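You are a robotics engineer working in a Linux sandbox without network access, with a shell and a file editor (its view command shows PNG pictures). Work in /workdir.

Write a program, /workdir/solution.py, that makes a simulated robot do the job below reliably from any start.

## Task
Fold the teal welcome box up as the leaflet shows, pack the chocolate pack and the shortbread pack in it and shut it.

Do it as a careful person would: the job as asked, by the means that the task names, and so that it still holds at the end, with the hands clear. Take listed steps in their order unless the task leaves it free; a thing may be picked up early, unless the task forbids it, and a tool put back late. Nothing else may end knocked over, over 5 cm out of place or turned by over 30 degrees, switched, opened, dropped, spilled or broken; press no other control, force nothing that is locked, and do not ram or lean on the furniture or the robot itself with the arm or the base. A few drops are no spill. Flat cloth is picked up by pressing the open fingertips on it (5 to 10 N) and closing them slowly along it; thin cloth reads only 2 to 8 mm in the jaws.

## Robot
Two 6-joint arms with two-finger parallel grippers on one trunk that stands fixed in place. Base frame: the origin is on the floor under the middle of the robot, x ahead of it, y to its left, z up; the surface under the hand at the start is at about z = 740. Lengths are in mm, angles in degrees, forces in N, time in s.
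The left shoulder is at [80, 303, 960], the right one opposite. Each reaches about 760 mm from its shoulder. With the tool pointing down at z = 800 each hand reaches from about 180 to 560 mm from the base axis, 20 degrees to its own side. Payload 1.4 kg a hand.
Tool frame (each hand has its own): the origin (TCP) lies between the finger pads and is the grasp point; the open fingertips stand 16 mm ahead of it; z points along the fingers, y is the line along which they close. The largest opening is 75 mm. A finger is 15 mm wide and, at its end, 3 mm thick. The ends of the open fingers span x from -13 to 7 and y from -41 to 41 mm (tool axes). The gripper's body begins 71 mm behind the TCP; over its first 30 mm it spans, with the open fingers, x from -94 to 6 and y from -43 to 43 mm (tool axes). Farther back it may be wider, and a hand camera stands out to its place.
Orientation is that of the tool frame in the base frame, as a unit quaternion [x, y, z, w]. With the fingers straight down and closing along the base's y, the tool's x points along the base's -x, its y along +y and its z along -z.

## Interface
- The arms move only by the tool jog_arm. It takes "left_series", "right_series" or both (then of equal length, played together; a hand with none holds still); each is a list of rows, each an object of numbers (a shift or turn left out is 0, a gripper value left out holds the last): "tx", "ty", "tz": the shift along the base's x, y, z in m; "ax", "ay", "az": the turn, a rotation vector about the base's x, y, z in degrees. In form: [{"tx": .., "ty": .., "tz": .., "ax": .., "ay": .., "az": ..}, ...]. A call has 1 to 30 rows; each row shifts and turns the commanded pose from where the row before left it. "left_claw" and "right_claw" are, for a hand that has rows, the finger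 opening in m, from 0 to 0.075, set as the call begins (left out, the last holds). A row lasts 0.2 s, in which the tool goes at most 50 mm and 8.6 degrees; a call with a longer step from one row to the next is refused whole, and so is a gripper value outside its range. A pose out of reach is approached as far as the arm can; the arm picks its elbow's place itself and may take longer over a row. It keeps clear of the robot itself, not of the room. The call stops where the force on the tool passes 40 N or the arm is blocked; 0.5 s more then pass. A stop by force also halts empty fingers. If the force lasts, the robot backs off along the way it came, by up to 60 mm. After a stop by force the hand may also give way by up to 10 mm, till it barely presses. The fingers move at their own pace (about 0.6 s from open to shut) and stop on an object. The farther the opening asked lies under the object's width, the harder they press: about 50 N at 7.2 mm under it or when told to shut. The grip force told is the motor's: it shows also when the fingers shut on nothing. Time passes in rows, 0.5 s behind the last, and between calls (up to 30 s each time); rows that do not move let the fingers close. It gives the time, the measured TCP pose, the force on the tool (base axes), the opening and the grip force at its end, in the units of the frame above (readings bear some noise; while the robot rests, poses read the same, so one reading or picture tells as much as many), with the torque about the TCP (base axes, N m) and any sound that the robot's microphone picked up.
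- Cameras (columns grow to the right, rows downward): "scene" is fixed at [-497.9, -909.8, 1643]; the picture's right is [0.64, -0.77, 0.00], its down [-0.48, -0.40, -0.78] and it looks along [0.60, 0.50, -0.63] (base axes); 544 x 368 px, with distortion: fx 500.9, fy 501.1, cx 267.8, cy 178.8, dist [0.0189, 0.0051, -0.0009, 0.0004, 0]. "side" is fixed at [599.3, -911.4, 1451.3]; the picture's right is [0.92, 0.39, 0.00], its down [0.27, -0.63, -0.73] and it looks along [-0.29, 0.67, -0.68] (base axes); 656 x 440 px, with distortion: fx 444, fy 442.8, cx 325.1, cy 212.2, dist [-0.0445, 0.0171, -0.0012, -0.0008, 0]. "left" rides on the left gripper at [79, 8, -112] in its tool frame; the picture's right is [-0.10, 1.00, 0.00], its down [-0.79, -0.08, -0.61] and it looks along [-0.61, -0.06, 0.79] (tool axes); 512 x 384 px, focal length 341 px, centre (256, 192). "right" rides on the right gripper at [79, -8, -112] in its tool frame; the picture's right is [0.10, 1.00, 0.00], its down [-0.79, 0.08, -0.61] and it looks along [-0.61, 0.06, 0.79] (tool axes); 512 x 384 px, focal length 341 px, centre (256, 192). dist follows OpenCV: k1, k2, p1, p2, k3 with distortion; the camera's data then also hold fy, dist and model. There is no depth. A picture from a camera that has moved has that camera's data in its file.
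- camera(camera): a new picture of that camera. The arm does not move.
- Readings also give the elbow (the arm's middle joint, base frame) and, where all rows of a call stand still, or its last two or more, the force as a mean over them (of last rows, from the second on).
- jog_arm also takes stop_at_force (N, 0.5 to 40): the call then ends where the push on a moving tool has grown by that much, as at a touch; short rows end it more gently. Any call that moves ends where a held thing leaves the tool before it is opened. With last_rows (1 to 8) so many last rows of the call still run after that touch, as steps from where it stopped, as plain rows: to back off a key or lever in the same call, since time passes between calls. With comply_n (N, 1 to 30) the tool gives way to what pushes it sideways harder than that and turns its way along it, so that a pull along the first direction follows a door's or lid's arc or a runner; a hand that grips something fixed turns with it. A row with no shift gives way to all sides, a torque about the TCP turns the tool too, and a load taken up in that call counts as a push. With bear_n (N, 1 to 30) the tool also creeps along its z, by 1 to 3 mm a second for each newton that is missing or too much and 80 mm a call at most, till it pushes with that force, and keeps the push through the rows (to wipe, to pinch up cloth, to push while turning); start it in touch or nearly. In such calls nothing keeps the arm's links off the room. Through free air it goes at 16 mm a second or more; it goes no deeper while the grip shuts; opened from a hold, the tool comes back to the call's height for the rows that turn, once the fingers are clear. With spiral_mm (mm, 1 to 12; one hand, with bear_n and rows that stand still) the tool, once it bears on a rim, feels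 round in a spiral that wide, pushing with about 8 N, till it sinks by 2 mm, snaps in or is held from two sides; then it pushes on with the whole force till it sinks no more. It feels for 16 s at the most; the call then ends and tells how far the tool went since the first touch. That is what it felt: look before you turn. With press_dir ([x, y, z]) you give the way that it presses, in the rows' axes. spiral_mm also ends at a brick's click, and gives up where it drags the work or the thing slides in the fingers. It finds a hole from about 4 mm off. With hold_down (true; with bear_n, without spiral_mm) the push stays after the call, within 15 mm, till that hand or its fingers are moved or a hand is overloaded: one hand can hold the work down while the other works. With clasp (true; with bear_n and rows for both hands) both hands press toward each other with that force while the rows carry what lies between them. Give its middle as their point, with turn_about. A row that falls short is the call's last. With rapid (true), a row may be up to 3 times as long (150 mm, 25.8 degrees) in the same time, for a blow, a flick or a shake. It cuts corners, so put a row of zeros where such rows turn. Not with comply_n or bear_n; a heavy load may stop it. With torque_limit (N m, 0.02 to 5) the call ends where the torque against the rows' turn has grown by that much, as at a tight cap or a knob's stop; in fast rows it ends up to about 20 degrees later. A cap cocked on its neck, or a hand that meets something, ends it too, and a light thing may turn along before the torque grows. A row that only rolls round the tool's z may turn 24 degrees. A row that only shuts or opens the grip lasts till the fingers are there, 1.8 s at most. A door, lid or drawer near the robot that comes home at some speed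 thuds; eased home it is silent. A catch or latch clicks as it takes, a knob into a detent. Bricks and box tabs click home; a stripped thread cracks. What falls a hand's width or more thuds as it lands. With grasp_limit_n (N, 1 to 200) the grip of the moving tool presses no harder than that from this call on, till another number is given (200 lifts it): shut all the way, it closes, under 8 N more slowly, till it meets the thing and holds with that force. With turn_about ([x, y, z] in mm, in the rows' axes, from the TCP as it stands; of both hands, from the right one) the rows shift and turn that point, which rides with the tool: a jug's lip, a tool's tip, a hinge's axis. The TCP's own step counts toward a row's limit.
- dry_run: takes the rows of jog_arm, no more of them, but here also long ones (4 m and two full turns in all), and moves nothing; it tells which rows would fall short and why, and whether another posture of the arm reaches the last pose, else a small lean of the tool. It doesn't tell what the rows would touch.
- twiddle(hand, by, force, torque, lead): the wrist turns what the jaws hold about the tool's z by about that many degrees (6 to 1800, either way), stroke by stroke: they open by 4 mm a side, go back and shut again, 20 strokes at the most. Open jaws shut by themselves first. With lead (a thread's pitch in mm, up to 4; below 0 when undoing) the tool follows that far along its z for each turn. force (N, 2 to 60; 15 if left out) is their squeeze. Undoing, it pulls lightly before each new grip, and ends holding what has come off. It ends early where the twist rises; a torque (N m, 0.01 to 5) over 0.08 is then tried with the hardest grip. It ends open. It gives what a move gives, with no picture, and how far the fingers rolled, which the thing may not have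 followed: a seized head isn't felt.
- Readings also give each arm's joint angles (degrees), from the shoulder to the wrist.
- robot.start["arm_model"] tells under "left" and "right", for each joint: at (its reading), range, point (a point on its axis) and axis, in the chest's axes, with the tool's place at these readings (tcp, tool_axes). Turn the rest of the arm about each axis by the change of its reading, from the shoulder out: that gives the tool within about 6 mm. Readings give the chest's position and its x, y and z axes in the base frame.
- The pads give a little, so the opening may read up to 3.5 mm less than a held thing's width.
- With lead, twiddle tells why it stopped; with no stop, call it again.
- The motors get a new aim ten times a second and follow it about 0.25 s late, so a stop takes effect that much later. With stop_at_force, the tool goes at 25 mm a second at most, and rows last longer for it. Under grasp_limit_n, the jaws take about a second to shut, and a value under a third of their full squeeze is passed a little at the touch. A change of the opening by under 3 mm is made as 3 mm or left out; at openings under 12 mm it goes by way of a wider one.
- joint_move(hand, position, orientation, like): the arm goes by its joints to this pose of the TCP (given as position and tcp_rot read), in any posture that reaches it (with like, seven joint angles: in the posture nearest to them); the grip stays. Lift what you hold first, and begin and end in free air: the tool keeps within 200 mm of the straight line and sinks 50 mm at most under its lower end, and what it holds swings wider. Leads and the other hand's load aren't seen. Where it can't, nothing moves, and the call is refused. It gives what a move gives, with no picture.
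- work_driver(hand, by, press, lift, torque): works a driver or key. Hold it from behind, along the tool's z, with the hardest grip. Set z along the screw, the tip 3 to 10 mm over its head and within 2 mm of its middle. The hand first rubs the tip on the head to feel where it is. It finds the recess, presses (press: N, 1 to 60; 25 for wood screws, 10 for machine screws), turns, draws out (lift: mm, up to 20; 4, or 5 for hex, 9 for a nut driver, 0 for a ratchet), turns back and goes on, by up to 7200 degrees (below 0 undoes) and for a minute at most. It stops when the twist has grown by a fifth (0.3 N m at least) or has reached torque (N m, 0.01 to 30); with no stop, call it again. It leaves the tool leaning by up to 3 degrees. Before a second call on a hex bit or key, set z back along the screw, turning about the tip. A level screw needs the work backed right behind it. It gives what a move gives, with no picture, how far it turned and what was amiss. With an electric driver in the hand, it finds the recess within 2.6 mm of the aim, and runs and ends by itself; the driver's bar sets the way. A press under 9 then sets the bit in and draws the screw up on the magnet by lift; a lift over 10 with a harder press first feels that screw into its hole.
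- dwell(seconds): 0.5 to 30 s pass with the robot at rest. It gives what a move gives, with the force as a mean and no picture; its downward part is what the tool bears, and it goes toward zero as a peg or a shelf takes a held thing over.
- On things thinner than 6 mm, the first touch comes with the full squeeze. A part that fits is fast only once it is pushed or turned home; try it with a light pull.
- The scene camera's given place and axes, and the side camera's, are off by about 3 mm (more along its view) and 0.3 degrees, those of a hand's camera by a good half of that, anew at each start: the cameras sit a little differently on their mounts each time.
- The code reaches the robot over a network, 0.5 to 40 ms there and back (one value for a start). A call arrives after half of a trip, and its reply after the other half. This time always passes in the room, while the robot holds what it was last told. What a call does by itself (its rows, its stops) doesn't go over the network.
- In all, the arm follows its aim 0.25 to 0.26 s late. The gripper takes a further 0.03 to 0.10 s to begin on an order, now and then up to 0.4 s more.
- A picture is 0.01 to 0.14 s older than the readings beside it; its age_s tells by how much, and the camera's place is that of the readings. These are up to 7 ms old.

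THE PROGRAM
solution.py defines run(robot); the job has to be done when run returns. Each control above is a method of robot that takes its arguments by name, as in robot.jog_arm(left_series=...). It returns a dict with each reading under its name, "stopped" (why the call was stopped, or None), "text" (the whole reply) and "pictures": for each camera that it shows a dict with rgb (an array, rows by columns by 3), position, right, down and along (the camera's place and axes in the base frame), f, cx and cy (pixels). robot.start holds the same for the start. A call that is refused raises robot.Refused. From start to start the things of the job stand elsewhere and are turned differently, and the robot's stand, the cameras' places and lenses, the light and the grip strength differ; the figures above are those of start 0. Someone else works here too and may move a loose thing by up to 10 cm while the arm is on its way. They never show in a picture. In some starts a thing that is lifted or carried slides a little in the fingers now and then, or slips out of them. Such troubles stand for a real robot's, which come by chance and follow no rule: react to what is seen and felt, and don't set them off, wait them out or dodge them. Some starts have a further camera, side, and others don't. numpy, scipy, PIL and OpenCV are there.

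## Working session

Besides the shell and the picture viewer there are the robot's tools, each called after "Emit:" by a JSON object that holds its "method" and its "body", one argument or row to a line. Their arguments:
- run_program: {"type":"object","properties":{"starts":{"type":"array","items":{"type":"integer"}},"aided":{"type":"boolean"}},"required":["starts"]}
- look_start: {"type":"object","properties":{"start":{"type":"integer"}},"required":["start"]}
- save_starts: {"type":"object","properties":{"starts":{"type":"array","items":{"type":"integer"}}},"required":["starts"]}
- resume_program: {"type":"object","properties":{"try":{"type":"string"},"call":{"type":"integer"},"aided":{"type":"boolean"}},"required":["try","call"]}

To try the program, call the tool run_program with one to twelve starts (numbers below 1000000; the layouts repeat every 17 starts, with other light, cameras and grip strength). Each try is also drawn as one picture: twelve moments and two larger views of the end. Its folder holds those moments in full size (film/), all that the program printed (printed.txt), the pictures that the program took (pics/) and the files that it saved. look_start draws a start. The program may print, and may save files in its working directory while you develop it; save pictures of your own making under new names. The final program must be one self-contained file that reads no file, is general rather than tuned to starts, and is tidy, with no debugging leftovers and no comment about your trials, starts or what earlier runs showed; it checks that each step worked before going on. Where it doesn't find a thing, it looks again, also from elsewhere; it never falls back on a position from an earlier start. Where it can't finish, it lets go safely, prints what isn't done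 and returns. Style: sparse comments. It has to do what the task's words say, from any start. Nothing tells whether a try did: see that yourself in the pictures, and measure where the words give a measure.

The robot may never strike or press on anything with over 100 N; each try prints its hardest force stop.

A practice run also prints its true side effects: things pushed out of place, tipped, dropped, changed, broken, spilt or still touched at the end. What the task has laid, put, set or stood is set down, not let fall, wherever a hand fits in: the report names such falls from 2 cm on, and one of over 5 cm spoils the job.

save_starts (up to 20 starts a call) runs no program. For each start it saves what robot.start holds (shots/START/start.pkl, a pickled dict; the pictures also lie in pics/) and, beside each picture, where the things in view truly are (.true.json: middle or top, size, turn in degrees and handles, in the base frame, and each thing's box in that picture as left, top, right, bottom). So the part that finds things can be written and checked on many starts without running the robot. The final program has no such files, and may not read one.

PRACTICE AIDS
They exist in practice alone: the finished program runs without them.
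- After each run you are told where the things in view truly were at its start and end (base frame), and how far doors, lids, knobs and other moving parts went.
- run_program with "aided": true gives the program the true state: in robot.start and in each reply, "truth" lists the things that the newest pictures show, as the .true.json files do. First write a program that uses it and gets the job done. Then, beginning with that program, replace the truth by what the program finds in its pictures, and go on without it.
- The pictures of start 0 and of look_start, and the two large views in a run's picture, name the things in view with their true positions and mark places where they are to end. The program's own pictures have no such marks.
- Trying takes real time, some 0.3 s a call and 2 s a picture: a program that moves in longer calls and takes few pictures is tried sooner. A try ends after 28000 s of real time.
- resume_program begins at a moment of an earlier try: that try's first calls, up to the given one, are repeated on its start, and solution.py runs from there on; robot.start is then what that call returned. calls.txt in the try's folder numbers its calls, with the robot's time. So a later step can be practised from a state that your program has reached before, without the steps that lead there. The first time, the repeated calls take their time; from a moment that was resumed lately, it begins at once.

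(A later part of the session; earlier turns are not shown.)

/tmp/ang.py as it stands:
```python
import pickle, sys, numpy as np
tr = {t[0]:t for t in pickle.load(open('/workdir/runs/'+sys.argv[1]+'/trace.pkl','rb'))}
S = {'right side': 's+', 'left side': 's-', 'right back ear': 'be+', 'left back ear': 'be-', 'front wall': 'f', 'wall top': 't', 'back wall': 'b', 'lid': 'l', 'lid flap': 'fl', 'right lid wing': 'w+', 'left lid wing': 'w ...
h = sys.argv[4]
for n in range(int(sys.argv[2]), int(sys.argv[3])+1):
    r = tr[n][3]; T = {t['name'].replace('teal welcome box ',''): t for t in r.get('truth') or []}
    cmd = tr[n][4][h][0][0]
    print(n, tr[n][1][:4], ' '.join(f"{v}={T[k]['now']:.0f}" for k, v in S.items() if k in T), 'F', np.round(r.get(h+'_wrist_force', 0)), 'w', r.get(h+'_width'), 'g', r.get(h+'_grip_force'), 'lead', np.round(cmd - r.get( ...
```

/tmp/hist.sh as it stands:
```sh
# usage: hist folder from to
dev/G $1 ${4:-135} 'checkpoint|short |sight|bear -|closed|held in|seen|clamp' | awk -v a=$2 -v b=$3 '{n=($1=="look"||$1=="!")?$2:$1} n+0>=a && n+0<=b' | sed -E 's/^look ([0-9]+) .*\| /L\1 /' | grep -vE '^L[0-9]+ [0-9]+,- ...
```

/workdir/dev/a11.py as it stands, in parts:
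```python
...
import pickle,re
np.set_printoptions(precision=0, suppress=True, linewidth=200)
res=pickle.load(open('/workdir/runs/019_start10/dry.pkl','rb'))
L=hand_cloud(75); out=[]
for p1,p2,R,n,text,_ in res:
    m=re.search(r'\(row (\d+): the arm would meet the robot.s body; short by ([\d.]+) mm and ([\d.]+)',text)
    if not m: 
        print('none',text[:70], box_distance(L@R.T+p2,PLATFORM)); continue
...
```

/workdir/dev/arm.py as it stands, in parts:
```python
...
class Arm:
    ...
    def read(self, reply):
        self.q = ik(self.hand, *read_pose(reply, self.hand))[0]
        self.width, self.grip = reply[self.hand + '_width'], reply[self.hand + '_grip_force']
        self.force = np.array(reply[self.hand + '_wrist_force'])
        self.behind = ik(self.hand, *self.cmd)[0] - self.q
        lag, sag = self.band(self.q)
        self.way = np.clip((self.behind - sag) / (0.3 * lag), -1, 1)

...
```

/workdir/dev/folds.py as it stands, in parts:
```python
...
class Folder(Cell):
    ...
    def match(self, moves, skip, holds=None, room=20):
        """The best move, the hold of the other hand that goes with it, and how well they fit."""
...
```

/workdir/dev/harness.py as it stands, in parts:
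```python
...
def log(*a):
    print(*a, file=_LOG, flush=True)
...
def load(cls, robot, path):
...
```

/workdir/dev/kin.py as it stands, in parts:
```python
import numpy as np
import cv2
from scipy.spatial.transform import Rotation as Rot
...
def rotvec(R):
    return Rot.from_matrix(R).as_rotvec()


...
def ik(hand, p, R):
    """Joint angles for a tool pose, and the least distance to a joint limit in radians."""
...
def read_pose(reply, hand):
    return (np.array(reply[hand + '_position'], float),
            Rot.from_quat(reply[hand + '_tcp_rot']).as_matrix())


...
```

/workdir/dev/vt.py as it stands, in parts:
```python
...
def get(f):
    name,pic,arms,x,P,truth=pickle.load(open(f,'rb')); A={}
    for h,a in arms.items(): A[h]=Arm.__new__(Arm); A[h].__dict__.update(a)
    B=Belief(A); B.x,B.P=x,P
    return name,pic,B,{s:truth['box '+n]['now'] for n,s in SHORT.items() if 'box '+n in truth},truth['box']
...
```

```bash
cd /workdir; cat > /tmp/hk.py <<'E'
import glob, re, sys, pickle, numpy as np
for d in sorted(sum((glob.glob('/workdir/runs/'+a+'_*') for a in sys.argv[1:]), [])):
    tr = {t[0]:t for t in pickle.load(open(d+'/trace.pkl','rb'))}
    out = {}
    for l in open(d+'/log.txt'):
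        if 'shut the lid' in l: opt = re.search(r'\(.*\) [\d.]+', l)[0].replace(' ', ''); out = {}
        m = re.match(r'(\d+) hook .*w \S+ \[(.*?)\] \[(.*?)\] \[(.*?)\]', l)
        if m:
            T = {t['name'].replace('teal welcome box ',''): t.get('now') for t in tr[int(m[1])][3].get('truth') or []}
            b = tuple(float(x) for x in m[2].split()); e = np.array(m[4].split(), float) - np.array(m[3].split(), float)
            if b[1] > 100: out[b[0]] = f"{e[0]:.0f},{e[1]:.0f},{e[2]:.0f}:{T.get('back wall',0)+T.get('lid',0):.0f}/{T.get('lid flap',0):.0f}"
        m = re.match(r'(\d+) (unhooked|home 3)', l)
        if m:
            T = {t['name'].replace('teal welcome box ',''): t.get('now') for t in tr[int(m[1])][3].get('truth') or []}
            out[m[2]] = f"{T.get('back wall',0)+T.get('lid',0):.0f}/{T.get('lid flap',0):.0f}"
            if m[2] != 'unhooked': print(d[-4:], opt, ' '.join(out.values()))
E
python3 /tmp/hk.py 091 092
```

```text
1701 (1,-30,12)(-20,-30,60,270)0.41 -2,2,3:152/106 -1,1,1:158/105 -1,1,2:163/105 -0,1,-1:170/104 182/84 182/84
1707 (1,-30,12)(-20,-30,60,270)0.41 -2,2,-1:154/107 -1,2,2:158/104 -1,3,2:163/104 -0,3,0:169/104 182/84 182/84
1710 (1,-30,12)(-20,0,60,270)0.17 -2,1,1:153/107 -1,2,3:158/106 -1,2,2:162/106 -0,2,2:168/106 182/84 182/84
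1711 (1,-30,12)(-20,-15,60,270)0.41 1,2,-0:153/107 1,1,3:157/105 1,2,2:162/105 2,1,-1:169/104 182/84 182/84
1712 (1,-30,12)(-20,-30,60,270)0.41 -2,3,1:153/112 -1,5,2:158/110 -1,4,-0:163/109 -0,4,0:168/109 180/87 182/87
1713 (1,-30,12)(-20,-30,60,270)0.41 1,2,1:152/114 1,2,1:156/112 2,2,-0:162/112 2,2,-1:168/111 182/87 182/87
1714 (1,-30,12)(-20,-15,60,270)0.41 -1,3,1:152/107 -0,2,2:156/104 -0,2,1:161/104 0,2,-0:167/103 176/104 182/86
1716 (1,-30,12)(-20,-30,60,270)0.5 -2,2,0:154/109 -2,3,1:159/108 -1,3,0:164/107 -1,3,1:169/107 174/118 182/86
1700 (1,-15,-12)(20,15,60,90)0.17 -0,1,1:153/108 2,0,-0:159/105 1,1,-0:163/105 1,1,1:168/104 177/99 182/87
1702 (1,-30,12)(-20,-15,60,270)0.41 1,2,-1:154/114 0,-0,-5:159/110 1,1,-3:164/110 1,1,-4:170/110 170/101 182/85
1703 (1,-30,12)(-20,-30,60,270)0.41 0,1,1:153/107 2,1,2:158/105 1,1,0:163/105 2,2,1:168/105 182/83 182/83
1704 (1,-30,12)(-20,-15,60,270)0.41 -1,2,4:151/105 1,1,-1:159/104 1,2,-2:163/104 1,2,-1:168/104 180/87 182/86
1705 (1,-30,12)(-20,-30,60,270)0.41 -2,2,0:153/109 0,1,3:157/105 -0,1,2:162/105 1,2,0:169/105 182/84 182/84
1723 (1,-30,12)(-20,-15,60,270)0.41 -1,2,1:153/108 -0,0,2:158/105 0,1,2:162/105 0,1,0:169/104 175/111 182/86
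1725 (1,-30,12)(-20,-15,60,270)0.23 -3,1,3:153/108 -2,2,1:158/108 -2,2,1:163/108 -1,2,-0:169/108 182/84 182/84
1726 (1,-15,-12)(20,15,60,90)0.17 -1,2,2:154/105 0,2,3:158/101 0,2,2:164/101 0,2,-1:171/99 182/84 182/84
1732 (1,-30,12)(-20,-30,60,270)0.41 -5,-4,7:154/94 -5,-3,5:160/95 -5,-1,8:162/99 -5,1,14:163/102 163/102 176/38
1732 (1,-30,12)(-20,-15,60,270)0.41 -9,15,20:132/99 -16,30,17:134/113 -14,31,19:135/112 -10,29,24:139/110 139/136 139/136
```

```bash
cd /workdir; for d in runs/091_* runs/092_*; do grep -h pinned $d/log.txt | sed "s/^/${d: -4} /; s/ T .*//; s/tip.*w 0.0//"; done; grep -E "^look 11[345]|checkpoint 11" runs/092_start1732/log.txt | cut -c1-150; cat /tmp/blk.py
```

```text
1701 1343 pinned  [-17.6 -77.9  47.2]
1706 986 pinned  [-13.5 -80.9  31.4]
1707 936 pinned  [-21.1 -75.4  47.7]
1710 996 pinned  [-17.3 -75.3  46. ]
1711 1010 pinned  [-20.  -76.2  45.8]
1712 1224 pinned  [-19.8 -75.3  48.5]
1713 1002 pinned  [-18.6 -75.3  46.3]
1714 891 pinned  [-19.8 -75.   46.5]
1716 960 pinned  [-22.9 -74.2  43.4]
1700 975 pinned  [ 23.2 -73.8  46.8]
1702 895 pinned  [-18.1 -75.7  45. ]
1703 1495 pinned  [-18.  -76.6  45.7]
1704 955 pinned  [-20.4 -76.1  48.4]
1705 1104 pinned  [-23.1 -73.6  46.8]
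1723 865 pinned  [-22.3 -74.3  44.2]
1725 1050 pinned  [-15.6 -75.7  48.2]
1726 949 pinned  [ 18.1 -77.4  45.3]
1732 1160 pinned  [-19.9 -75.2  46.5]
1732 1214 pinned  [-19.9 -75.5  45. ]
== checkpoint 1117 call 1117 t 2172.0
== checkpoint 1139 call 1139 t 2207.3
look 1147 left 0.78 [392.4   6.6] 188.9 err fear+-5 fear--8 bear-+3 top-3 inner+6 back+8 lid-9 | T 394,13 y-171 
import pickle, glob, sys, numpy as np
sys.path.insert(0,'/workdir/dev')
from kin import *
np.set_printoptions(precision=1, suppress=True, linewidth=200)
for f in sorted(glob.glob('/workdir/runs/091_*/trace.pkl')):
    tr = pickle.load(open(f,'rb'))
    for i,(n,name,k,r,st) in enumerate(tr):
        s = r.get('stopped')
        if s and ('blocked' in s or 'force' in s):
            h = 'left' if 'left hand' in s else 'right'
            out=[]
            for j in (i-2,i-1,i):
                n2,name2,k2,r2,st2 = tr[j]
                if h+'_position' not in r2: continue
                p,R = read_pose(r2,h); c = st2[h][0]
                out.append(f"d{np.linalg.norm(c[0]-p):.0f}/{np.degrees(np.linalg.norm(rotvec(c[1]@R.T))):.0f} F{np.array(r2[h+'_wrist_force']).round(0)}")
            rows = k.get(h+'_series',[])
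            step = max([np.linalg.norm([x.get('tx',0),x.get('ty',0),x.get('tz',0)])*1000 for x in rows] or [0])
            print(f[-14:-10], n, h[0], 'blk' if 'blocked' in s else 'frc', len(rows), f'{step:.0f}', k.get(h+'_claw') and round(k.get(h+'_claw')*1000), ' | '.join(out))
```

View /workdir/runs/092_start1732/film.png

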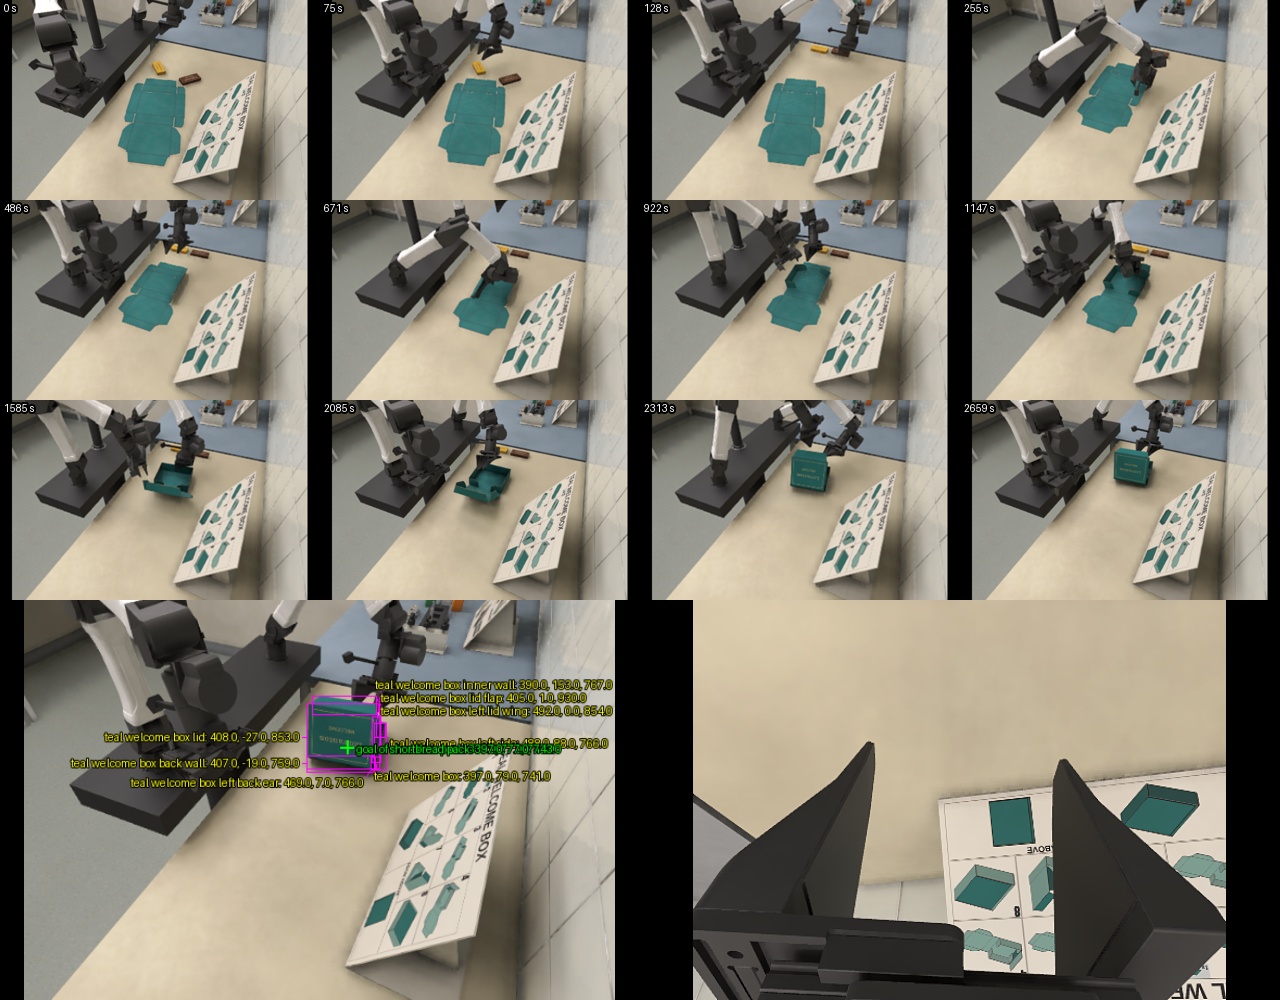

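```bash
cd /workdir; cat > /tmp/le.py <<'E'
import glob, re, sys, numpy as np
for d in sorted(sum((glob.glob('/workdir/runs/'+a+'_*') for a in sys.argv[1:]), [])):
    E = []
    for l in open(d+'/log.txt'):
        m = re.match(r'look (\d+) (left|right) ([\d.]+) \[ *(\S+) +(\S+?) *\] (\S+) .*\| T (\d+),(-?\d+) y(-?\d+)', l)
        if m: E.append((float(m[4]) - int(m[7]), float(m[5]) - int(m[8]), m[2][0], m[3]))
        if 'shut the lid' in l:
            A = np.array([e[:2] for e in E]); med = np.median(A[-30:], 0)
            print(d[-4:], 'median', med.round(1), 'sd', A[-30:].std(0).round(1), 'last', ' '.join(f"{e[2]}{e[0]-med[0]:+.0f},{e[1]-med[1]:+.0f}({e[3]})" for e in E[-5:])); break
E
python3 /tmp/le.py 091 092; sed -i 's#/091_#/092_#' /tmp/blk.py; python3 /tmp/blk.py | cut -c1-170
```

```text
1701 median [-0.8  3.6] sd [1.7 2.6] last r+3,+1(0.97) l+2,+1(0.81) l+1,+0(0.94) l+1,+0(0.94) r+2,+2(0.91)
1706 median [-4.5  4.7] sd [2.9 7. ] last l+1,+0(0.77) l-4,+0(0.54) l-4,+0(0.53) l-0,-2(0.71) l+1,-1(0.85)
1707 median [4.2 1.9] sd [1.8 1.5] last r+2,+1(0.96) l+3,+4(0.86) l+2,+3(0.85) l+1,+1(0.93) l+2,+3(0.88)
1710 median [-2.8  4.4] sd [1.5 0.7] last r+2,-1(0.97) l+1,-0(0.95) l+1,-1(0.93) l+0,-1(0.94) l+2,-0(0.84)
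1711 median [ 1.2 -2.6] sd [1.3 1.2] last r+2,+0(0.97) l+1,+0(0.91) l+0,+0(0.94) l+0,-0(0.94) l+2,+2(0.94)
1712 median [1.8 5.4] sd [1.4 1.3] last r-2,+1(0.98) l-1,-1(0.88) l-1,-1(0.86) l-1,-1(0.93) l+1,+2(0.82)
1713 median [0.5 0.4] sd [1.5 1.6] last l-1,-0(0.93) l-1,-0(0.59) l-2,+0(0.96) l-2,-0(0.96) l-1,+1(0.87)
1714 median [-3.5  5.4] sd [0.7 1.8] last r+0,+1(0.94) l+1,+1(0.96) l+1,+0(0.91) l+0,+0(0.94) l+0,+1(0.95)
1716 median [-0.4  0.2] sd [1.7 1.6] last r+1,+0(0.99) l+2,-1(0.92) l+1,-1(0.89) l+1,-1(0.97) l+0,-0(0.91)
1700 median [-3.   7.8] sd [1.6 1.9] last r+2,+2(0.98) l+2,+2(0.84) l+2,+1(0.89) l+2,+1(0.99) l+4,+3(0.88)
1702 median [0.9 7.4] sd [1.3 1.3] last l+0,-1(0.65) l-1,-0(0.76) l-1,-0(0.7) l-1,+2(0.82) l+2,-0(0.78)
1703 median [-7.5  7.8] sd [1.1 1.1] last r+0,-1(0.99) l+1,-0(0.85) l+1,-0(0.89) l+0,-0(0.96) l+3,-0(0.9)
1704 median [ 0.5 -2.4] sd [1.6 1.3] last r+3,+2(0.95) l+2,+1(0.86) l+2,+0(0.95) l+1,-0(0.97) l+2,+3(0.89)
1705 median [-3.   4.6] sd [1.4 1.1] last r-1,+0(0.95) l+0,-0(0.91) l+0,-0(0.87) l-0,+0(0.93) l+1,+1(0.79)
1723 median [-1.8  3.4] sd [1.5 1.5] last r-1,-2(0.97) l-1,-1(0.94) l-0,-1(0.99) l-1,-1(0.91) l+3,+2(0.96)
1725 median [5.6 3.1] sd [1.4 2.9] last l+1,-0(0.75) l+1,-0(0.93) l+1,-0(0.66) l+0,+1(0.77) l+5,+0(0.89)
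1726 median [5.3 5.3] sd [2.2 1.3] last r+4,+2(0.96) l+2,-1(0.96) l+0,-1(0.94) l+0,+0(0.96) r+1,+3(0.82)
1732 median [ 2.8 -3.4] sd [1.4 1.8] last l+0,-2(0.85) l-0,-1(0.94) l-1,-1(0.89) l-1,-1(0.94) l-4,-3(0.78)
1700 266 r frc 1 0 46 d53/6 F[-8. -2. 22.] | d56/6 F[-9. -2. 22.] | d58/7 F[ 1. -1.  3.]
1700 942 l blk 6 28 None d5/2 F[ 1. -4. -8.] | d6/2 F[-1.  1.  7.] | d108/25 F[-0.  1.  1.]
1703 201 r frc 1 0 47 d64/11 F[11.  2. 22.] | d68/12 F[10.  1. 21.] | d73/13 F[0. 0. 3.]
1703 310 l blk 1 0 16 d104/18 F[ 4. -0. 12.] | d106/18 F[ 3.  0. 13.] | d111/20 F[1. 0. 1.]
1703 343 l blk 1 0 23 d105/18 F[ 2. -1. 12.] | d107/19 F[ 3. -1. 12.] | d113/20 F[ 0. -0. -1.]
1703 375 l blk 1 4 None d106/18 F[ 3. -2. 12.] | d106/18 F[ 3. -1. 11.] | d116/20 F[1. 0. 0.]
1703 410 l blk 1 0 23 d105/18 F[ 2. -1. 12.] | d108/19 F[ 3.  0. 13.] | d113/20 F[1. 1. 1.]
1703 448 l blk 1 0 19 d106/18 F[ 3. -1. 10.] | d107/18 F[ 4. -0. 13.] | d114/20 F[ 1. -0.  1.]
1703 573 r frc 2 8 53 d87/14 F[-1.  2. 28.] | d89/16 F[-8. -1. 22.] | d102/16 F[-1.  1.  4.]
1704 727 r frc 1 19 None d13/3 F[ 6.  2. -3.] | d15/3 F[ 1. -1.  3.] | d23/2 F[0. 1. 1.]
1705 239 r blk 2 1 None d107/19 F[ 6.  3. 14.] | d107/19 F[ 7.  3. 13.] | d115/20 F[-0. -0.  3.]
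1718 218 l blk 1 13 55 d104/18 F[ 4. -2. 13.] | d105/19 F[ 4. -0. 13.] | d124/23 F[-1.  1.  1.]
1718 339 l frc 1 0 16 d73/9 F[-7.  2. 20.] | d75/10 F[-8.  3. 21.] | d79/11 F[ 1. -0.  3.]
1718 782 r blk 1 3 None d106/19 F[ 2. -2. 17.] | d105/19 F[ 5. -1. 14.] | d115/22 F[ 1. -0. -1.]
1718 825 r blk 1 3 None d105/20 F[ 1. -1. 16.] | d104/20 F[ 3. -1. 14.] | d114/21 F[ 2.  1. -1.]
1718 869 r blk 1 0 22 d102/19 F[ 3. -1. 14.] | d105/20 F[ 4. -1. 15.] | d112/21 F[2. 0. 0.]
1718 914 r blk 1 3 None d105/20 F[ 4. -2. 14.] | d104/20 F[ 4. -1. 13.] | d114/21 F[ 2.  0. -1.]
1718 956 r blk 1 0 22 d101/19 F[ 3. -1. 14.] | d104/19 F[ 4. -1. 14.] | d110/21 F[ 2.  1. -0.]
1725 188 r blk 1 0 43 d110/18 F[ 4. -0. 15.] | d110/18 F[ 5. -1. 16.] | d118/20 F[1. 1. 2.]
1725 279 r blk 2 1 None d110/19 F[ 5.  1. 17.] | d110/19 F[ 7.  0. 14.] | d117/21 F[0. 0. 1.]
1725 391 r frc 2 6 55 d59/11 F[-1. -2. 26.] | d57/10 F[-11.  -4.  22.] | d62/11 F[-1. -1.  2.]
1732 267 r blk 2 1 None d107/18 F[ 3.  0. 17.] | d108/18 F[ 3. -0. 15.] | d113/20 F[0. 0. 2.]
1732 362 l frc 2 8 54 d89/15 F[-3.  2. 26.] | d87/15 F[-9.  4. 24.] | d99/16 F[-0.  0.  1.]
```

```bash
cd /workdir/dev; sed -n '/^class Belief/,/^def find_blank/p' see.py
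```

```text
class Belief:
    """Joint Gaussian estimate of both arms' calibration, the fixed cameras, the box's place and its creases."""
    SLOT = {'left': slice(0, 31), 'right': slice(31, 62), 'scene': slice(62, 68), 'side': slice(68, 74)}
    BOX = slice(74, 77 + len(CREASES))

    def __init__(self, arms, packs):
        self.arms, self.packs = arms, packs
        fixed = np.r_[3, 3, 3, np.full(3, 0.3 * RAD)]
        self.x = np.r_[CAL_MEAN, CAL_MEAN, np.zeros(15 + len(CREASES))]
        self.P = np.diag(np.r_[CAL_SD, CAL_SD, fixed, fixed, 10, 10, 0.05, np.full(len(CREASES), 1e-3)] ** 2)
        self.calibrate()

    def calibrate(self):
        for hand, arm in self.arms.items():
            arm.cal = self.x[self.SLOT[hand]].copy()

    @property
    def place(self):
        return self.x[74:77]

    @property
    def angles(self):
        return self.x[77:]

    @property
    def state(self):
        return np.r_[self.x[self.BOX], 0]

    def angle(self, name):
        return self.angles[CREASES.index(name)] / RAD

    def doubt(self, name):
        k = 77 + CREASES.index(name)
        return np.sqrt(self.P[k, k]) / RAD

    def loosen(self, mm=0.0, turn=0.0, creases=0.0):
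        self.P[self.BOX, self.BOX] += np.diag(np.r_[mm, mm, turn * RAD, creases * RAD * (self.angles > 0.1)] ** 2)

    def expect(self, name, degrees, spread):
        k = 77 + CREASES.index(name)
        self.x[k], self.P[k], self.P[:, k] = degrees * RAD, 0, 0
        self.P[k, k] = (spread * RAD) ** 2

    def assume(self, state):
        """Expect the box in a state that a hand should have left it in."""
        before, self.place[:] = self.place.copy(), state[:3]
        self.take_packs_along(before)
        for name, now, angle in zip(CREASES, self.angles.copy(), state[3:]):
            if abs(angle - now) > 1e-3:
                self.expect(name, angle / RAD, 8)

    def take_packs_along(self, before):
        for name, pack in self.packs.items():
            offset, turn = pack.centre - [*before[:2], 0], self.place[2] - before[2]
            if np.abs(offset @ rz(before[2]))[:2].max() < 80:
                self.packs[name] = pack.moved(*(rz(turn) @ offset + [*self.place[:2], 0] - pack.centre), turn)

    def camera(self, name, picture, values):
        if name in self.arms:
            return self.arms[name].camera(values)
        return picture['position'] + values[:3], rot(values[3:]) @ camera_axes(picture)

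    def view(self, name, picture):
        view = View(picture, *self.camera(name, picture, self.x[self.SLOT[name]]))
        view.hide_arms(self.arms, name if name in self.arms else None)
        view.level = teal_level(view)
        return view

    def sensitivity(self, name, picture):
        """How the camera's pose, the box's place and the creases follow from the state."""
        slot = self.SLOT[name]
        C0, R0 = self.camera(name, picture, self.x[slot])
        A = np.zeros((9 + len(CREASES), len(self.x)))
        A[6:, self.BOX] = np.eye(3 + len(CREASES))
        for k in range(slot.start, slot.stop):
            values = self.x[slot].copy()
            values[k - slot.start] += 1e-4
            C, R = self.camera(name, picture, values)
            D = R @ R0.T
            A[:6, k] = np.r_[C - C0, D[2, 1], D[0, 2], D[1, 0]] * 1e4
        return A

    def match(self, name, picture, skip):
        sight = Sight(self, name, picture)
        y = np.zeros(len(sight.S))
        if sight.vague > 1.5 * RAD:
            turn_camera_onto_box(sight.view, self.place, self.angles)
            y[3:6] = rotvec(sight.view.R @ sight.R.T)
        fit = sight.fit(y, skip)
        for far in (40, 140):
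            if fit.share < 0.82 and sight.vague < 1.5 * RAD:
                fit = max(fit, sight.refit(far, skip), key=lambda f: f.merit)
        return sight, fit

    def update(self, name, picture, free=None, scores=None):
        """Fit the model to a picture and return the share of its edges that was found. The crease free may
        stand at any angle; how well each of SWEEP fits is added to scores."""
        skip = MOVED_BY[:, CREASES.index(free)] if free else np.zeros(len(NAMES), bool)
        sight, fit = self.match(name, picture, skip)
        sight.anew = fit.anew
        if free and fit.share > 0.5:
            total, k = scores + sight.sweep(fit.y, free), 9 + CREASES.index(free)
            fit.y[k] = SWEEP[total.argmax()] * RAD - self.angles[k - 9]
            fit = sight.fit(fit.y, skip & False, (5, 3, 2.5), [k], 4 * RAD)
            if fit.share > SURE:
                scores[:] = total
        sight.view.marks = fit
        if fit.share > SURE:
            before = self.place.copy()
            for k, (value, spread) in fit.anew.items():
                j = self.BOX.start + k - 6
                self.x[j], self.P[j], self.P[:, j] = self.x[j] + value, 0, 0
                self.P[j, j] = spread ** 2
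            K = self.P @ sight.A.T @ np.linalg.inv(fit.S)
            self.x += K @ (fit.y - fit.mean)
            self.P -= K @ (fit.S - fit.after) @ K.T
            self.P = (self.P + self.P.T) / 2
            self.take_packs_along(before)
            self.calibrate()
        return sight.view, fit.share


SWEEP = np.arange(-6, 153, 3.0)
SURE = 0.72


class Sight:
    """One picture against the belief. The unknowns are the changes of the camera's pose, the box's place and the creases."""

    def __init__(self, belief, name, picture):
        self.view, self.box, self.A = belief.view(name, picture), belief.x[belief.BOX].copy(), belief.sensitivity(name, picture)
        for pack in belief.packs.values():
            self.view.fill(self.view.hidden, pack.corners(3), hull=True)
        self.C, self.R, self.S = self.view.C, self.view.R, self.A @ belief.P @ self.A.T
        self.vague, self.anew = np.sqrt(np.trace(self.S[3:6, 3:6])), {}
        shift, turn = (0.6 + 150 * self.vague ** 2, 0.12 * RAD + 0.3 * self.vague ** 2) if name in SIGN else (0.2, 0.02 * RAD)
        self.S[:6, :6] += np.diag(np.repeat([shift, turn], 3) ** 2)

    def edges(self, y):
        self.view.C, self.view.R = self.C + y[:3], rot(y[3:6]) @ self.R
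        return visible_edges(self.view, self.box[:3] + y[6:9], self.box[3:] + y[9:])

    def fit(self, y, skip, limits=(22, 16, 11, 7, 5, 3, 2.5), anew=(), spread=0.0):
        """Unknowns listed in anew forget what was believed and begin at y."""
        fit = SimpleNamespace(y=y.copy(), mean=np.zeros(len(y)), S=self.S.copy(), share=0.0, merit=0.0,
                              anew={**self.anew, **{k: (y[k], s) for k, s in zip(anew, np.ones(len(anew)) * spread)}})
        for k, (value, sd) in fit.anew.items():
            fit.mean[k], fit.S[k], fit.S[:, k] = value, 0, 0
            fit.S[k, k] = sd ** 2
        prior = np.linalg.inv(fit.S)
        for limit in limits:
            uv, n, J, panel = self.edges(fit.y)
            uv, n, J = (a[~skip[panel]] for a in (uv, n, J))
            if len(uv) < 10:
                fit.share = fit.merit = 0.0
                break
            reach = np.clip(3.5 * np.sqrt(((J @ fit.S) * J).sum(1)), 2.5, limit)
            offset, found = find_edges(self.view, uv, n, reach)
            move = np.zeros(len(y))
            for _ in range(3):
                weight = found / (1 + ((offset - J @ move) / (0.25 * reach)) ** 2) / (0.6 + 0.1 * reach) ** 2
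                fit.after = np.linalg.inv(J.T @ (J * weight[:, None]) + prior)
                move = fit.after @ (J.T @ (weight * offset) - prior @ (fit.y - fit.mean))
            fit.y += move
            fit.uv, fit.good, fit.rest = uv, found & (np.abs(offset - J @ move) < 1.2), offset - J @ move
            fit.share, fit.merit = fit.good.sum() / max(len(uv), 25), 2 * fit.good.sum() - len(uv) - 15 * bool(fit.anew)
        return fit

    def refit(self, far, skip):
        """Fit as if the box had been moved."""
        y = np.zeros(len(self.S))
        self.view.C, self.view.R = self.C, self.R
        y[6:9] = slide_box_onto_teal(self.view, self.box[:3], self.box[3:], far) - self.box[:3]
        return self.fit(y, skip, anew=[6, 7, 8], spread=np.array([8, 8, 3 * RAD]))

    def sweep(self, y, name):
        """For each angle of one crease, the edges that are found less those that are missing."""
        k, y, scores = 9 + CREASES.index(name), y.copy(), []
        for angle in SWEEP * RAD:
            y[k] = angle - self.box[k - 6]
            uv, n, J, _ = self.edges(y)
            if len(uv):
                slack = 1.5 + 1.5 * RAD * np.abs(J[:, k])
                offset, found = find_edges(self.view, uv, n, slack + 1)
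                scores.append((2 * found / (1 + (offset / slack) ** 4) - 1).sum())
            else:
                scores.append(0)
        return np.array(scores)


GRID_ORIGIN, GRID_STEP, GRID_SHAPE = np.array([-100.0, -900.0]), 4.0, (300, 420)


def table_grid(z=TABLE):
    cells = np.indices(GRID_SHAPE).transpose(1, 2, 0) * GRID_STEP + GRID_ORIGIN
    return np.concatenate([cells, np.full(GRID_SHAPE + (1,), z)], -1)


def find_blank(views):
```

```bash
cd /workdir; cat > /tmp/env.py <<'E'
import pickle, glob, sys, numpy as np
sys.path.insert(0,'/workdir/dev')
from kin import *
np.set_printoptions(precision=1, suppress=True, linewidth=200)
ok, bad = [], []
for f in sorted(glob.glob('/workdir/runs/09[12]_*/trace.pkl')):
    tr = pickle.load(open(f,'rb'))
    def meas(j, h, jc=None):
        p,R = read_pose(tr[j][3],h); c = tr[j if jc is None else jc][4][h][0]
        dq = np.degrees(ik(h,*c)[0]-ik(h,p,R)[0])
        return np.r_[np.linalg.norm(c[0]-p), np.degrees(np.linalg.norm(rotvec(c[1]@R.T))), dq]
    for i,(n,name,k,r,st) in enumerate(tr):
        s = r.get('stopped')
        for h in ('left','right'):
            if name != 'jog_arm' or h+'_series' not in k or not st or not st[h][2]: continue
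            if not s:
                c = st[h][0]
                if np.linalg.norm(c[0]-r[h+'_position']) > 80: ok.append(meas(i,h))
            elif 'blocked' in s and h+' hand' in s and len(k[h+'_series'])<3 and tr[i-1][1]=='jog_arm':
                bad.append(meas(i-1,h,i))
ok, bad = np.array(ok), np.array(bad)
print(len(ok), 'ok pct', *[f'\n{p} {np.percentile(np.abs(ok),p,axis=0)}' for p in (50,90,99,100)])
print('top ok by d'); print(ok[np.argsort(-ok[:,0])[:6]]); print('top ok by angle'); print(ok[np.argsort(-ok[:,1])[:6]])
print('bad'); print(bad[np.argsort(bad[:,0])])
E
python3 /tmp/env.py
```

```text
2712 ok pct 
50 [104.7  18.    0.8   6.3   3.9   6.9   2.7   1.7] 
90 [115.4  20.4   1.5   7.8   5.6  10.8  14.    3.7] 
99 [118.9  27.3  19.4   9.6  17.1  19.2  23.2  12.6] 
100 [188.4  76.9  59.6  27.8  61.2  57.6  42.9  50. ]
top ok by d
[[188.4  61.9 -59.6 -27.8  61.2 -42.9  42.9 -17.1]
 [130.3  71.3 -20.4  13.7 -19.4   6.8  18.1  50. ]
 [129.7  18.6  22.3  19.5 -18.4   7.5 -25.3   8.8]
 [124.2  19.    0.1   6.2   3.3   9.5  -0.7  -1. ]
 [122.4  16.2  20.2  18.2 -15.4   5.5 -24.3   7.6]
 [122.3  21.5  -1.2  16.8   1.2   3.5   2.1  -1.4]]
top ok by angle
[[100.5  76.9  29.5  -0.4   3.6  -6.9 -19.6 -49.1]
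 [130.3  71.3 -20.4  13.7 -19.4   6.8  18.1  50. ]
 [109.8  65.  -15.5  18.9 -21.1   6.4  13.3  48. ]
 [188.4  61.9 -59.6 -27.8  61.2 -42.9  42.9 -17.1]
 [ 96.9  51.4  -7.7  24.4 -21.8   8.   17.1  35.9]
 [ 96.2  46.9  -5.7  16.1  -4.   -6.6  14.4  36.6]]
bad
[[103.9  19.1   0.7   4.4   3.3  11.    2.7   3. ]
 [104.9  19.6   0.5   4.4   3.1  11.7   3.4   2.9]
 [105.7  18.5  -0.6   4.3   2.9  10.8   0.1  -2.2]
 [106.7  19.7   0.5   4.2   3.5  11.4   3.6   3.6]
 [106.9  18.3  -0.7   4.5   3.   10.4   0.6  -2.4]
 [106.9  19.7   0.6   4.1   3.6  11.5   3.4   3.4]
 [107.2  18.8  -0.6   4.4   2.8  11.2   0.3  -2.3]
 [107.3  19.6   0.9   4.3   3.7  11.1   3.3   3.8]
 [107.8  15.7   2.1   4.4   7.2   4.1   1.7   0.8]
 [108.1  18.8  -0.7   4.5   2.9  11.1   0.9  -2.2]
 [108.4  14.9   1.9   4.8   6.9   3.1  -0.6   0.1]
 [109.3  18.3  -0.7   4.5   3.7   9.7   0.7  -2.6]
 [109.8  18.3   1.2   4.8   4.1   9.3   1.3   0.4]
 [111.4  16.1   2.1   4.7   7.4   3.5   3.1   1. ]
 [111.9  20.8   0.9   4.7   3.4  12.2   3.5   3.8]
 [116.   19.6   0.6   5.1   3.9  10.4   1.3   3. ]
 [116.   19.    1.4   5.2   4.6   9.1   0.6   0.3]
 [116.9  19.6   1.5   5.3   4.   10.    1.4   1.1]
 [116.9  15.9   2.    5.    7.8   3.   -0.8   0.3]
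 [117.8  16.7   2.1   4.6   8.3   3.7   1.7   0.8]
 [118.1  14.7   1.9   4.8   9.4  -0.2  -5.5  -0.7]
 [118.6  16.9   2.2   4.5   8.4   3.9   2.    1.1]
 [118.6  17.   -2.4   4.9   7.1   4.9   0.5  -0.2]
 [119.1  16.6   2.    3.9   8.7   3.8  -1.5   0.4]
 [119.5  17.4   1.9   5.2   7.7   4.5   1.8   0.9]
 [121.9  17.6   2.1   5.5   7.9   4.2   1.    0.8]
 [122.7  15.3  -2.1   3.   14.3  -8.3  12.3   3.9]
 [123.3  15.9  -2.2   2.9  14.2  -7.9  12.9   4. ]]
```

```bash
cd /workdir; cat > /tmp/env2.py <<'E'
import pickle, glob, sys, numpy as np
sys.path.insert(0,'/workdir/dev')
from kin import *
import matplotlib; matplotlib.use('Agg'); import matplotlib.pyplot as plt
ok, bad = [], []
for f in sorted(glob.glob('/workdir/runs/09[12]_*/trace.pkl')):
    tr = pickle.load(open(f,'rb'))
    def meas(j, h, jc=None):
        p,R = read_pose(tr[j][3],h); c = tr[j if jc is None else jc][4][h][0]
        dq = np.degrees(ik(h,*c)[0]-ik(h,p,R)[0])
        return np.r_[np.linalg.norm(c[0]-p), np.degrees(np.linalg.norm(rotvec(c[1]@R.T))), dq, c[0]-p]
    for i,(n,name,k,r,st) in enumerate(tr):
        s = r.get('stopped')
        for h in ('left','right'):
            if name != 'jog_arm' or h+'_series' not in k or not st or not st[h][2]: continue
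            rows = k[h+'_series']; step = sum(np.linalg.norm([x.get('tx',0),x.get('ty',0),x.get('tz',0)])*1000 for x in rows)
            if step > 5: continue
            if not s:
                if np.linalg.norm(st[h][0][0]-r[h+'_position']) > 80 and r[h+'_wrist_force'][2] > 6: ok.append(meas(i,h))
            elif 'blocked' in s and h+' hand' in s and tr[i-1][1]=='jog_arm':
                bad.append(meas(i-1,h,i))
ok, bad = np.array(ok), np.array(bad)
fig, ax = plt.subplots(1,3,figsize=(13,4))
for a,(i,j) in zip(ax,((0,1),(3,5),(8,10))):
    a.plot(ok[:,i],ok[:,j],'.',ms=3); a.plot(bad[:,i],bad[:,j],'rx'); a.set_title(f'{i} {j}')
plt.tight_layout(); plt.savefig('/tmp/env.png',dpi=80)
E
python3 /tmp/env2.py 2>&1 | tail -3
```

```text
    import matplotlib; matplotlib.use('Agg'); import matplotlib.pyplot as plt
    ^^^^^^^^^^^^^^^^^
ModuleNotFoundError: No module named 'matplotlib'
```

```bash
cd /workdir; python3 - <<'E'
s=open('/tmp/env2.py').read()
s=s.replace("import matplotlib; matplotlib.use('Agg'); import matplotlib.pyplot as plt","import cv2")
s=s[:s.index('fig, ax')]+'''
im=np.full((360,1080,3),255,np.uint8)
for k,(i,j) in enumerate(((0,1),(3,5),(8,10))):
    A=np.vstack([ok,bad])[:,[i,j]]; lo,hi=A.min(0),A.max(0)
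    f=lambda p:(int(k*360+20+(p[i]-lo[0])/(hi[0]-lo[0])*320),int(340-(p[j]-lo[1])/(hi[1]-lo[1])*320))
    for p in ok: cv2.circle(im,f(p),1,(255,0,0),-1)
    for p in bad: cv2.circle(im,f(p),4,(0,0,255),1)
    cv2.putText(im,f'x{i}:{lo[0]:.0f}..{hi[0]:.0f} y{j}:{lo[1]:.0f}..{hi[1]:.0f}',(k*360+10,14),0,0.5,(0,0,0))
cv2.imwrite('/tmp/env.png',im)
'''
open('/tmp/env2.py','w').write(s)
E
python3 /tmp/env2.py
```

```text
(no output)
```

View /tmp/env.png

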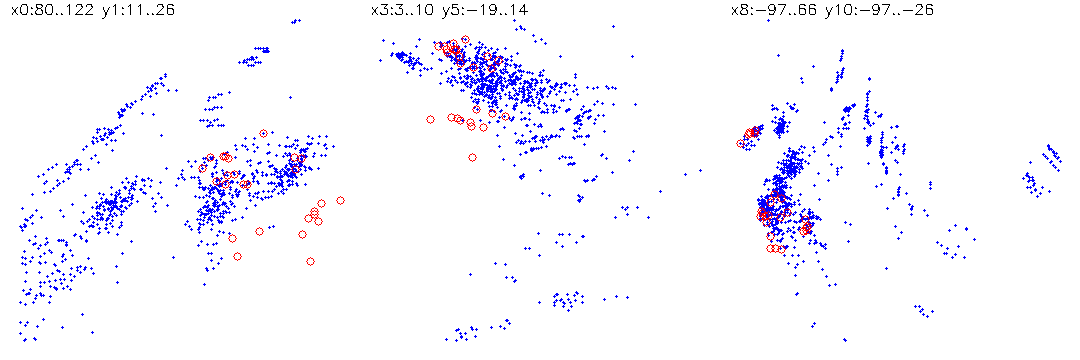

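```bash
cd /workdir; python3 - <<'E'
s=open('/tmp/env2.py').read()
s=s[:s.index('ok, bad = np.array')].replace("ok.append(meas(i,h))","ok.append((f[-14:-10]+h[0], n, meas(i,h), r[h+'_wrist_force'], r[h+'_joint angles'] if h+'_joint angles' in r else 0))").replace("bad.append(meas(i-1,h,i))","bad.append((f[-14:-10]+h[0], n, meas(i-1,h,i), tr[i-1][3][h+'_wrist_force'], tr[i-1][3].get(h+'_joint angles')))")
s+='''
np.set_printoptions(precision=0, suppress=True, linewidth=200)
for key in sorted({b[0] for b in bad}):
    O=[o for o in ok if o[0]==key]
    print(key, 'ok max d %.0f ang %.1f' % (max(o[2][0] for o in O), max(o[2][1] for o in O)), '| bad', ' '.join('%.0f/%.1f' % tuple(b[2][:2]) for b in bad if b[0]==key), np.array([b for b in bad if b[0]==key][0][4]))
'''
exec(s)
E
python3 /tmp/ang.py 092_start1703 300 310 left | sed 's/s+.*F /F /'; bash /tmp/hist.sh 092_start1703 275 312 | head -20
```

```text
1701r ok max d 112 ang 20.8 | bad 112/20.8 [ 19.  32.   0. 137. -21.  92. -70.]
1703l ok max d 111 ang 18.8 | bad 106/18.5 107/18.8 109/18.3 108/18.8 107/18.3 [ 40.  39.   0. 127. -36.  82. -58.]
1705r ok max d 108 ang 19.0 | bad 108/15.7 [ 40.  38.   0. 120. -15. 102. -54.]
1706r ok max d 118 ang 20.5 | bad 119/17.4 [ 41.  39.   0. 116. -13. 103. -54.]
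1708r ok max d 117 ang 19.7 | bad 117/19.6 117/15.9 [ 32.  39.   0. 117. -12.  84. -64.]
1710r ok max d 117 ang 20.2 | bad 118/16.7 [ 39.  39.   0. 114.  -7.  98. -54.]
1712r ok max d 118 ang 20.3 | bad 116/19.0 119/16.9 [ 35.  41.   0. 107.  -1.  81. -58.]
1715l ok max d 117 ang 20.2 | bad 119/17.0 [ 43.  42.   0. 110. -13.  94. -50.]
1715r ok max d 117 ang 19.9 | bad 119/16.6 118/14.7 116/19.6 [ 33.  42.   0. 106.   1.  79. -63.]
1716r ok max d 120 ang 20.8 | bad 122/17.6 [ 41.  38.   0. 122. -22. 103. -58.]
1718r ok max d 106 ang 19.6 | bad 107/19.6 107/19.7 105/19.6 107/19.7 104/19.1 [ 19.  32.   0. 138. -21.  93. -70.]
1725r ok max d 110 ang 20.8 | bad 110/18.3 111/16.1 [ 34.  41.   0. 110.  -5.  83. -61.]
1732r ok max d 108 ang 19.9 | bad 108/14.9 [ 38.  40.   0. 119. -18.  88. -62.]
300 jog_ F [ 2.  1. 17.] w 33.7 g 0.1 lead [-61.  51. -68.] 
301 jog_ F [ 3.  0. 16.] w 33.5 g 0.1 lead [-62.  49. -69.] 
302 jog_ F [ 3. -1. 13.] w 30.2 g 0.0 lead [-61.  49. -69.] 
303 jog_ F [ 3. -1. 12.] w 30.2 g 0.1 lead [-59.  48. -70.] 
304 jog_ F [ 2. -1. 12.] w 27.0 g 0.1 lead [-59.  48. -69.] 
305 jog_ F [ 4. -1. 11.] w 26.9 g 0.2 lead [-62.  48. -71.] 
306 jog_ F [ 3. -0. 12.] w 22.8 g 0.1 lead [-61.  48. -70.] 
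307 jog_ F [ 4. -1. 13.] w 22.6 g 0.1 lead [-62.  48. -70.] 
308 jog_ F [ 4. -0. 12.] w 16.8 g 1.2 lead [-61.  47. -69.] 
309 jog_ F [ 3.  0. 13.] w 19.5 g 0.0 lead [-63.  47. -70.] 
310 jog_ F [1. 0. 1.] w 16.2 g 1.1 lead [-67.  48. -75.] stopped in row 1 (left hand): the arm was blocked;
287 bend the side- ('left', -1, 35, -35, 36, 32) None 1 371,-34 y178 
308 over 138 in -30.1 -3.7 out -14.1 8.0 w 16.8 g 1.2 F 12 368,-33 y178 side-=127
 ! 310 jog_arm stopped in row 1 (left hand): the arm was blocked
310 TROUBLE stopped in row 1 (left hand): the arm was blocked 365,-33 y178 side-=122
```

```bash
cd /workdir; cat > /tmp/jl.py <<'E'
import pickle, sys, numpy as np
sys.path.insert(0,'/workdir/dev')
from kin import *
np.set_printoptions(precision=1, suppress=True, linewidth=200)
tr = {t[0]:t for t in pickle.load(open('/workdir/runs/'+sys.argv[1]+'/trace.pkl','rb'))}
h = sys.argv[4]
for n in range(int(sys.argv[2]), int(sys.argv[3])+1):
    r = tr[n][3]; q = ik(h, *read_pose(r, h))[0]; qc = ik(h, *tr[n][4][h][0])[0]
    print(n, f"{r['time']:.1f}", np.degrees(q), 'lead', np.degrees(qc - q), 'F', np.array(r[h+'_wrist_force']).round(0), np.array(r[h+'_torque']), 'z', r[h+'_position'][2])
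E
python3 /tmp/jl.py 092_start1703 294 310 left; python3 /tmp/jl.py 092_start1705 229 239 right; grep -n "Q_LO\|Q_HI" dev/kin.py | head -3; python3 -c "
import pickle; tr=pickle.load(open('/workdir/runs/092_start1703/trace.pkl','rb')); print([t for t in tr if t[0]==310][0][3]['text'][:400])"
```

```text
294 556.8 [-30.4  52.6  -7.6  24.8 -28.6  55.7] lead [-0.1  7.2  2.9  4.2  7.8  2.5] F [-6.  3. 21.] [-0.1  0.7  0. ] z 757.9
295 557.8 [-30.7  51.8  -5.4  23.1 -28.8  55. ] lead [-0.8  7.   4.9  6.6  4.9  0.4] F [ 8. -2. 21.] [ 0.1  0.8 -0.1] z 756.4
296 558.8 [-30.8  51.7  -4.8  24.5 -30.5  54.1] lead [-0.8  7.1  4.2  5.2  6.7  1.2] F [ 3. -0. 23.] [-0.1  0.4 -0. ] z 754.5
297 560.2 [-32.8  44.9   9.2   8.1 -25.4  54.1] lead [-1.1  5.7  4.5  5.7  6.1  1.2] F [ 6. -0. 20.] [-0.1  0.8 -0.1] z 759.8
298 561.0 [-33.   44.7   9.8   7.6 -25.2  54. ] lead [-0.9  6.   3.9  6.1  5.9  1.3] F [ 4.  1. 20.] [-0.1  0.6 -0. ] z 759.4
299 562.3 [-35.3  40.4  21.1  -7.7 -19.4  54.7] lead [-0.8  5.3  3.4  8.2  3.6  0.8] F [ 2.  1. 17.] [-0.1  0.6 -0. ] z 763.3
300 563.6 [-35.5  40.4  21.2  -8.1 -19.1  54.7] lead [-0.7  5.3  3.3  8.6  3.4  0.8] F [ 2.  1. 17.] [-0.1  0.6 -0.1] z 763.7
301 565.0 [-37.9  38.8  30.3 -23.2 -13.5  56.5] lead [-0.8  4.6  3.4  9.6  2.1 -0. ] F [ 3.  0. 16.] [-0.   0.5 -0. ] z 765.9
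302 565.8 [-38.1  38.7  30.7 -23.6 -12.9  56.6] lead [-0.5  4.6  3.  10.1  1.6 -0.2] F [ 3. -1. 13.] [-0.1  0.3  0. ] z 765.8
303 566.9 [-39.8  39.   36.1 -33.9  -9.2  58. ] lead [-0.7  4.4  3.  10.1  1.3 -0.4] F [ 3. -1. 12.] [-0.1  0.3  0. ] z 766.0
304 568.2 [-40.   39.1  36.2 -34.2  -8.9  58.2] lead [-0.5  4.3  2.9 10.4  0.9 -0.6] F [ 2. -1. 12.] [-0.1  0.2 -0. ] z 765.5
305 569.1 [-40.1  39.1  36.4 -34.7  -8.6  57.9] lead [-0.6  4.4  3.1 10.3  0.7 -2.1] F [ 4. -1. 11.] [ 0.   0.2 -0.1] z 765.1
306 569.9 [-40.2  39.2  36.7 -35.   -8.5  57.8] lead [-0.6  4.3  2.9 10.7  0.6 -2. ] F [ 3. -0. 12.] [-0.   0.2 -0.1] z 764.3
307 570.7 [-40.2  39.2  36.9 -35.2  -8.5  57.8] lead [-0.7  4.3  2.9 10.6  0.7 -2.4] F [ 4. -1. 13.] [ 0.   0.2 -0.1] z 763.7
308 571.4 [-40.3  39.3  37.  -35.4  -8.3  57.7] lead [-0.6  4.3  2.8 10.7  0.5 -2.3] F [ 4. -0. 12.] [ 0.   0.  -0.2] z 762.7
309 572.1 [-40.4  39.4  37.1 -35.9  -7.8  57.5] lead [-0.6  4.3  2.9 10.8  0.1 -2.2] F [ 3.  0. 13.] [-0.   0.1 -0.1] z 763.1
310 574.1 [-40.2  39.2  37.2 -36.9  -7.5  57.6] lead [-0.8  4.4  2.9 11.9 -0.3 -2.4] F [1. 0. 1.] [ 0.   0.2 -0. ] z 767.3
229 364.2 [ 30.8  57.9 -20.8  48.2  11.4 -55.3] lead [0.6 8.  3.  4.9 0.9 0. ] F [-1. -3. 21.] [ 0.   0.3 -0. ] z 755.3
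230 366.1 [ 34.8  44.    6.8  19.3   1.4 -53. ] lead [1.  5.6 5.  5.8 2.3 1.6] F [ 8.  1. 18.] [-0.   0.6  0.1] z 762.0
231 367.0 [ 34.9  43.8   7.4  18.4   1.  -52.9] lead [0.9 5.8 4.4 6.8 2.7 1.5] F [ 8.  2. 18.] [-0.1  0.6  0. ] z 761.8
232 367.9 [ 36.   41.8  12.5  12.1  -1.4 -52.8] lead [1.  5.3 4.7 7.  3.  1.9] F [ 7.  1. 18.] [-0.1  0.6  0. ] z 763.3
233 369.1 [ 36.   41.7  12.7  11.5  -1.7 -52.9] lead [1.  5.3 4.5 7.6 3.3 2. ] F [ 6.  1. 17.] [-0.1  0.5  0. ] z 763.4
234 370.1 [ 37.1  40.1  17.5   4.9  -4.4 -52.8] lead [0.9 5.  4.4 8.3 3.6 2. ] F [ 7.  2. 16.] [-0.   0.5  0. ] z 764.4
235 370.8 [ 37.2  40.1  17.7   4.3  -4.7 -52.9] lead [0.9 5.  4.2 8.9 4.  2. ] F [ 8.  2. 16.] [-0.   0.4  0.1] z 764.7
236 371.8 [ 38.2  39.   21.9  -1.9  -7.  -53.1] lead [1.  4.7 4.4 9.  3.9 1.5] F [ 7.  2. 14.] [-0.   0.5 -0.1] z 765.4
237 372.7 [ 39.4  38.3  26.1  -8.9  -9.8 -53.5] lead [ 1.   4.5  4.  10.   4.2  1. ] F [ 6.  3. 14.] [ 0.1  0.4 -0.1] z 766.1
238 374.2 [ 40.5  38.1  29.8 -15.6 -12.4 -54.1] lead [ 1.   4.3  3.9 10.4  4.3  1.3] F [ 7.  3. 13.] [ 0.1  0.4 -0.1] z 766.9
239 375.6 [ 41.3  37.8  32.4 -22.1 -15.2 -55. ] lead [ 1.3  4.6  4.6 10.6  4.4  1.7] F [-0. -0.  3.] [0.1 0.3 0. ] z 774.1
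7:Q_LO = np.radians([-148, -88, -88, -88, -88, -118])
8:Q_HI = np.radians([148, 118, 85, 88, 88, 118])
80:    margin = min((q - Q_LO).min(), (Q_HI - q).min(), (a + b - 4 - d) / 100)
time: 574.1
left_position: [433.1, 4.2, 767.3]
left_tcp_rot: [0.699, 0.572, 0.006, 0.43]
left_wrist_force: [1.4, 0.0, 0.9]
left_mean force: [3.57, -0.26, 11.43]
left_torque: [0.03, 0.22, -0.02]
left_width: 16.2
left_grip_force: 1.1
left_joint angles: [40.2, 39.3, 0.0, 127.1, -36.8, 82.5, -57.7]
left_elbow: [203.1, 179.1, 1164.1]
right_position: [293.7, -415.9, 998.8]
right_tcp_rot: [0.161, 0.972, 
```

```bash
cd /workdir; python3 - <<'E'
s=open('/tmp/env2.py').read()
s=s.replace("ok.append(meas(i,h))","ok.append(np.r_[meas(i,h), np.linalg.norm(r[h+'_wrist_force']), read_pose(r,h)[1][2,2], r[h+'_position'][2], ik(h,*st[h][0])[1]])").replace("bad.append(meas(i-1,h,i))","bad.append(np.r_[meas(i-1,h,i), np.linalg.norm(tr[i-1][3][h+'_wrist_force']), read_pose(r,h)[1][2,2], r[h+'_position'][2], ik(h,*st[h][0])[1]])")
s=s.replace("((0,1),(3,5),(8,10))","((0,11),(1,11),(0,12))").replace(":.0f}",":.1f}")
exec(s)
E
```

```text
(no output)
```

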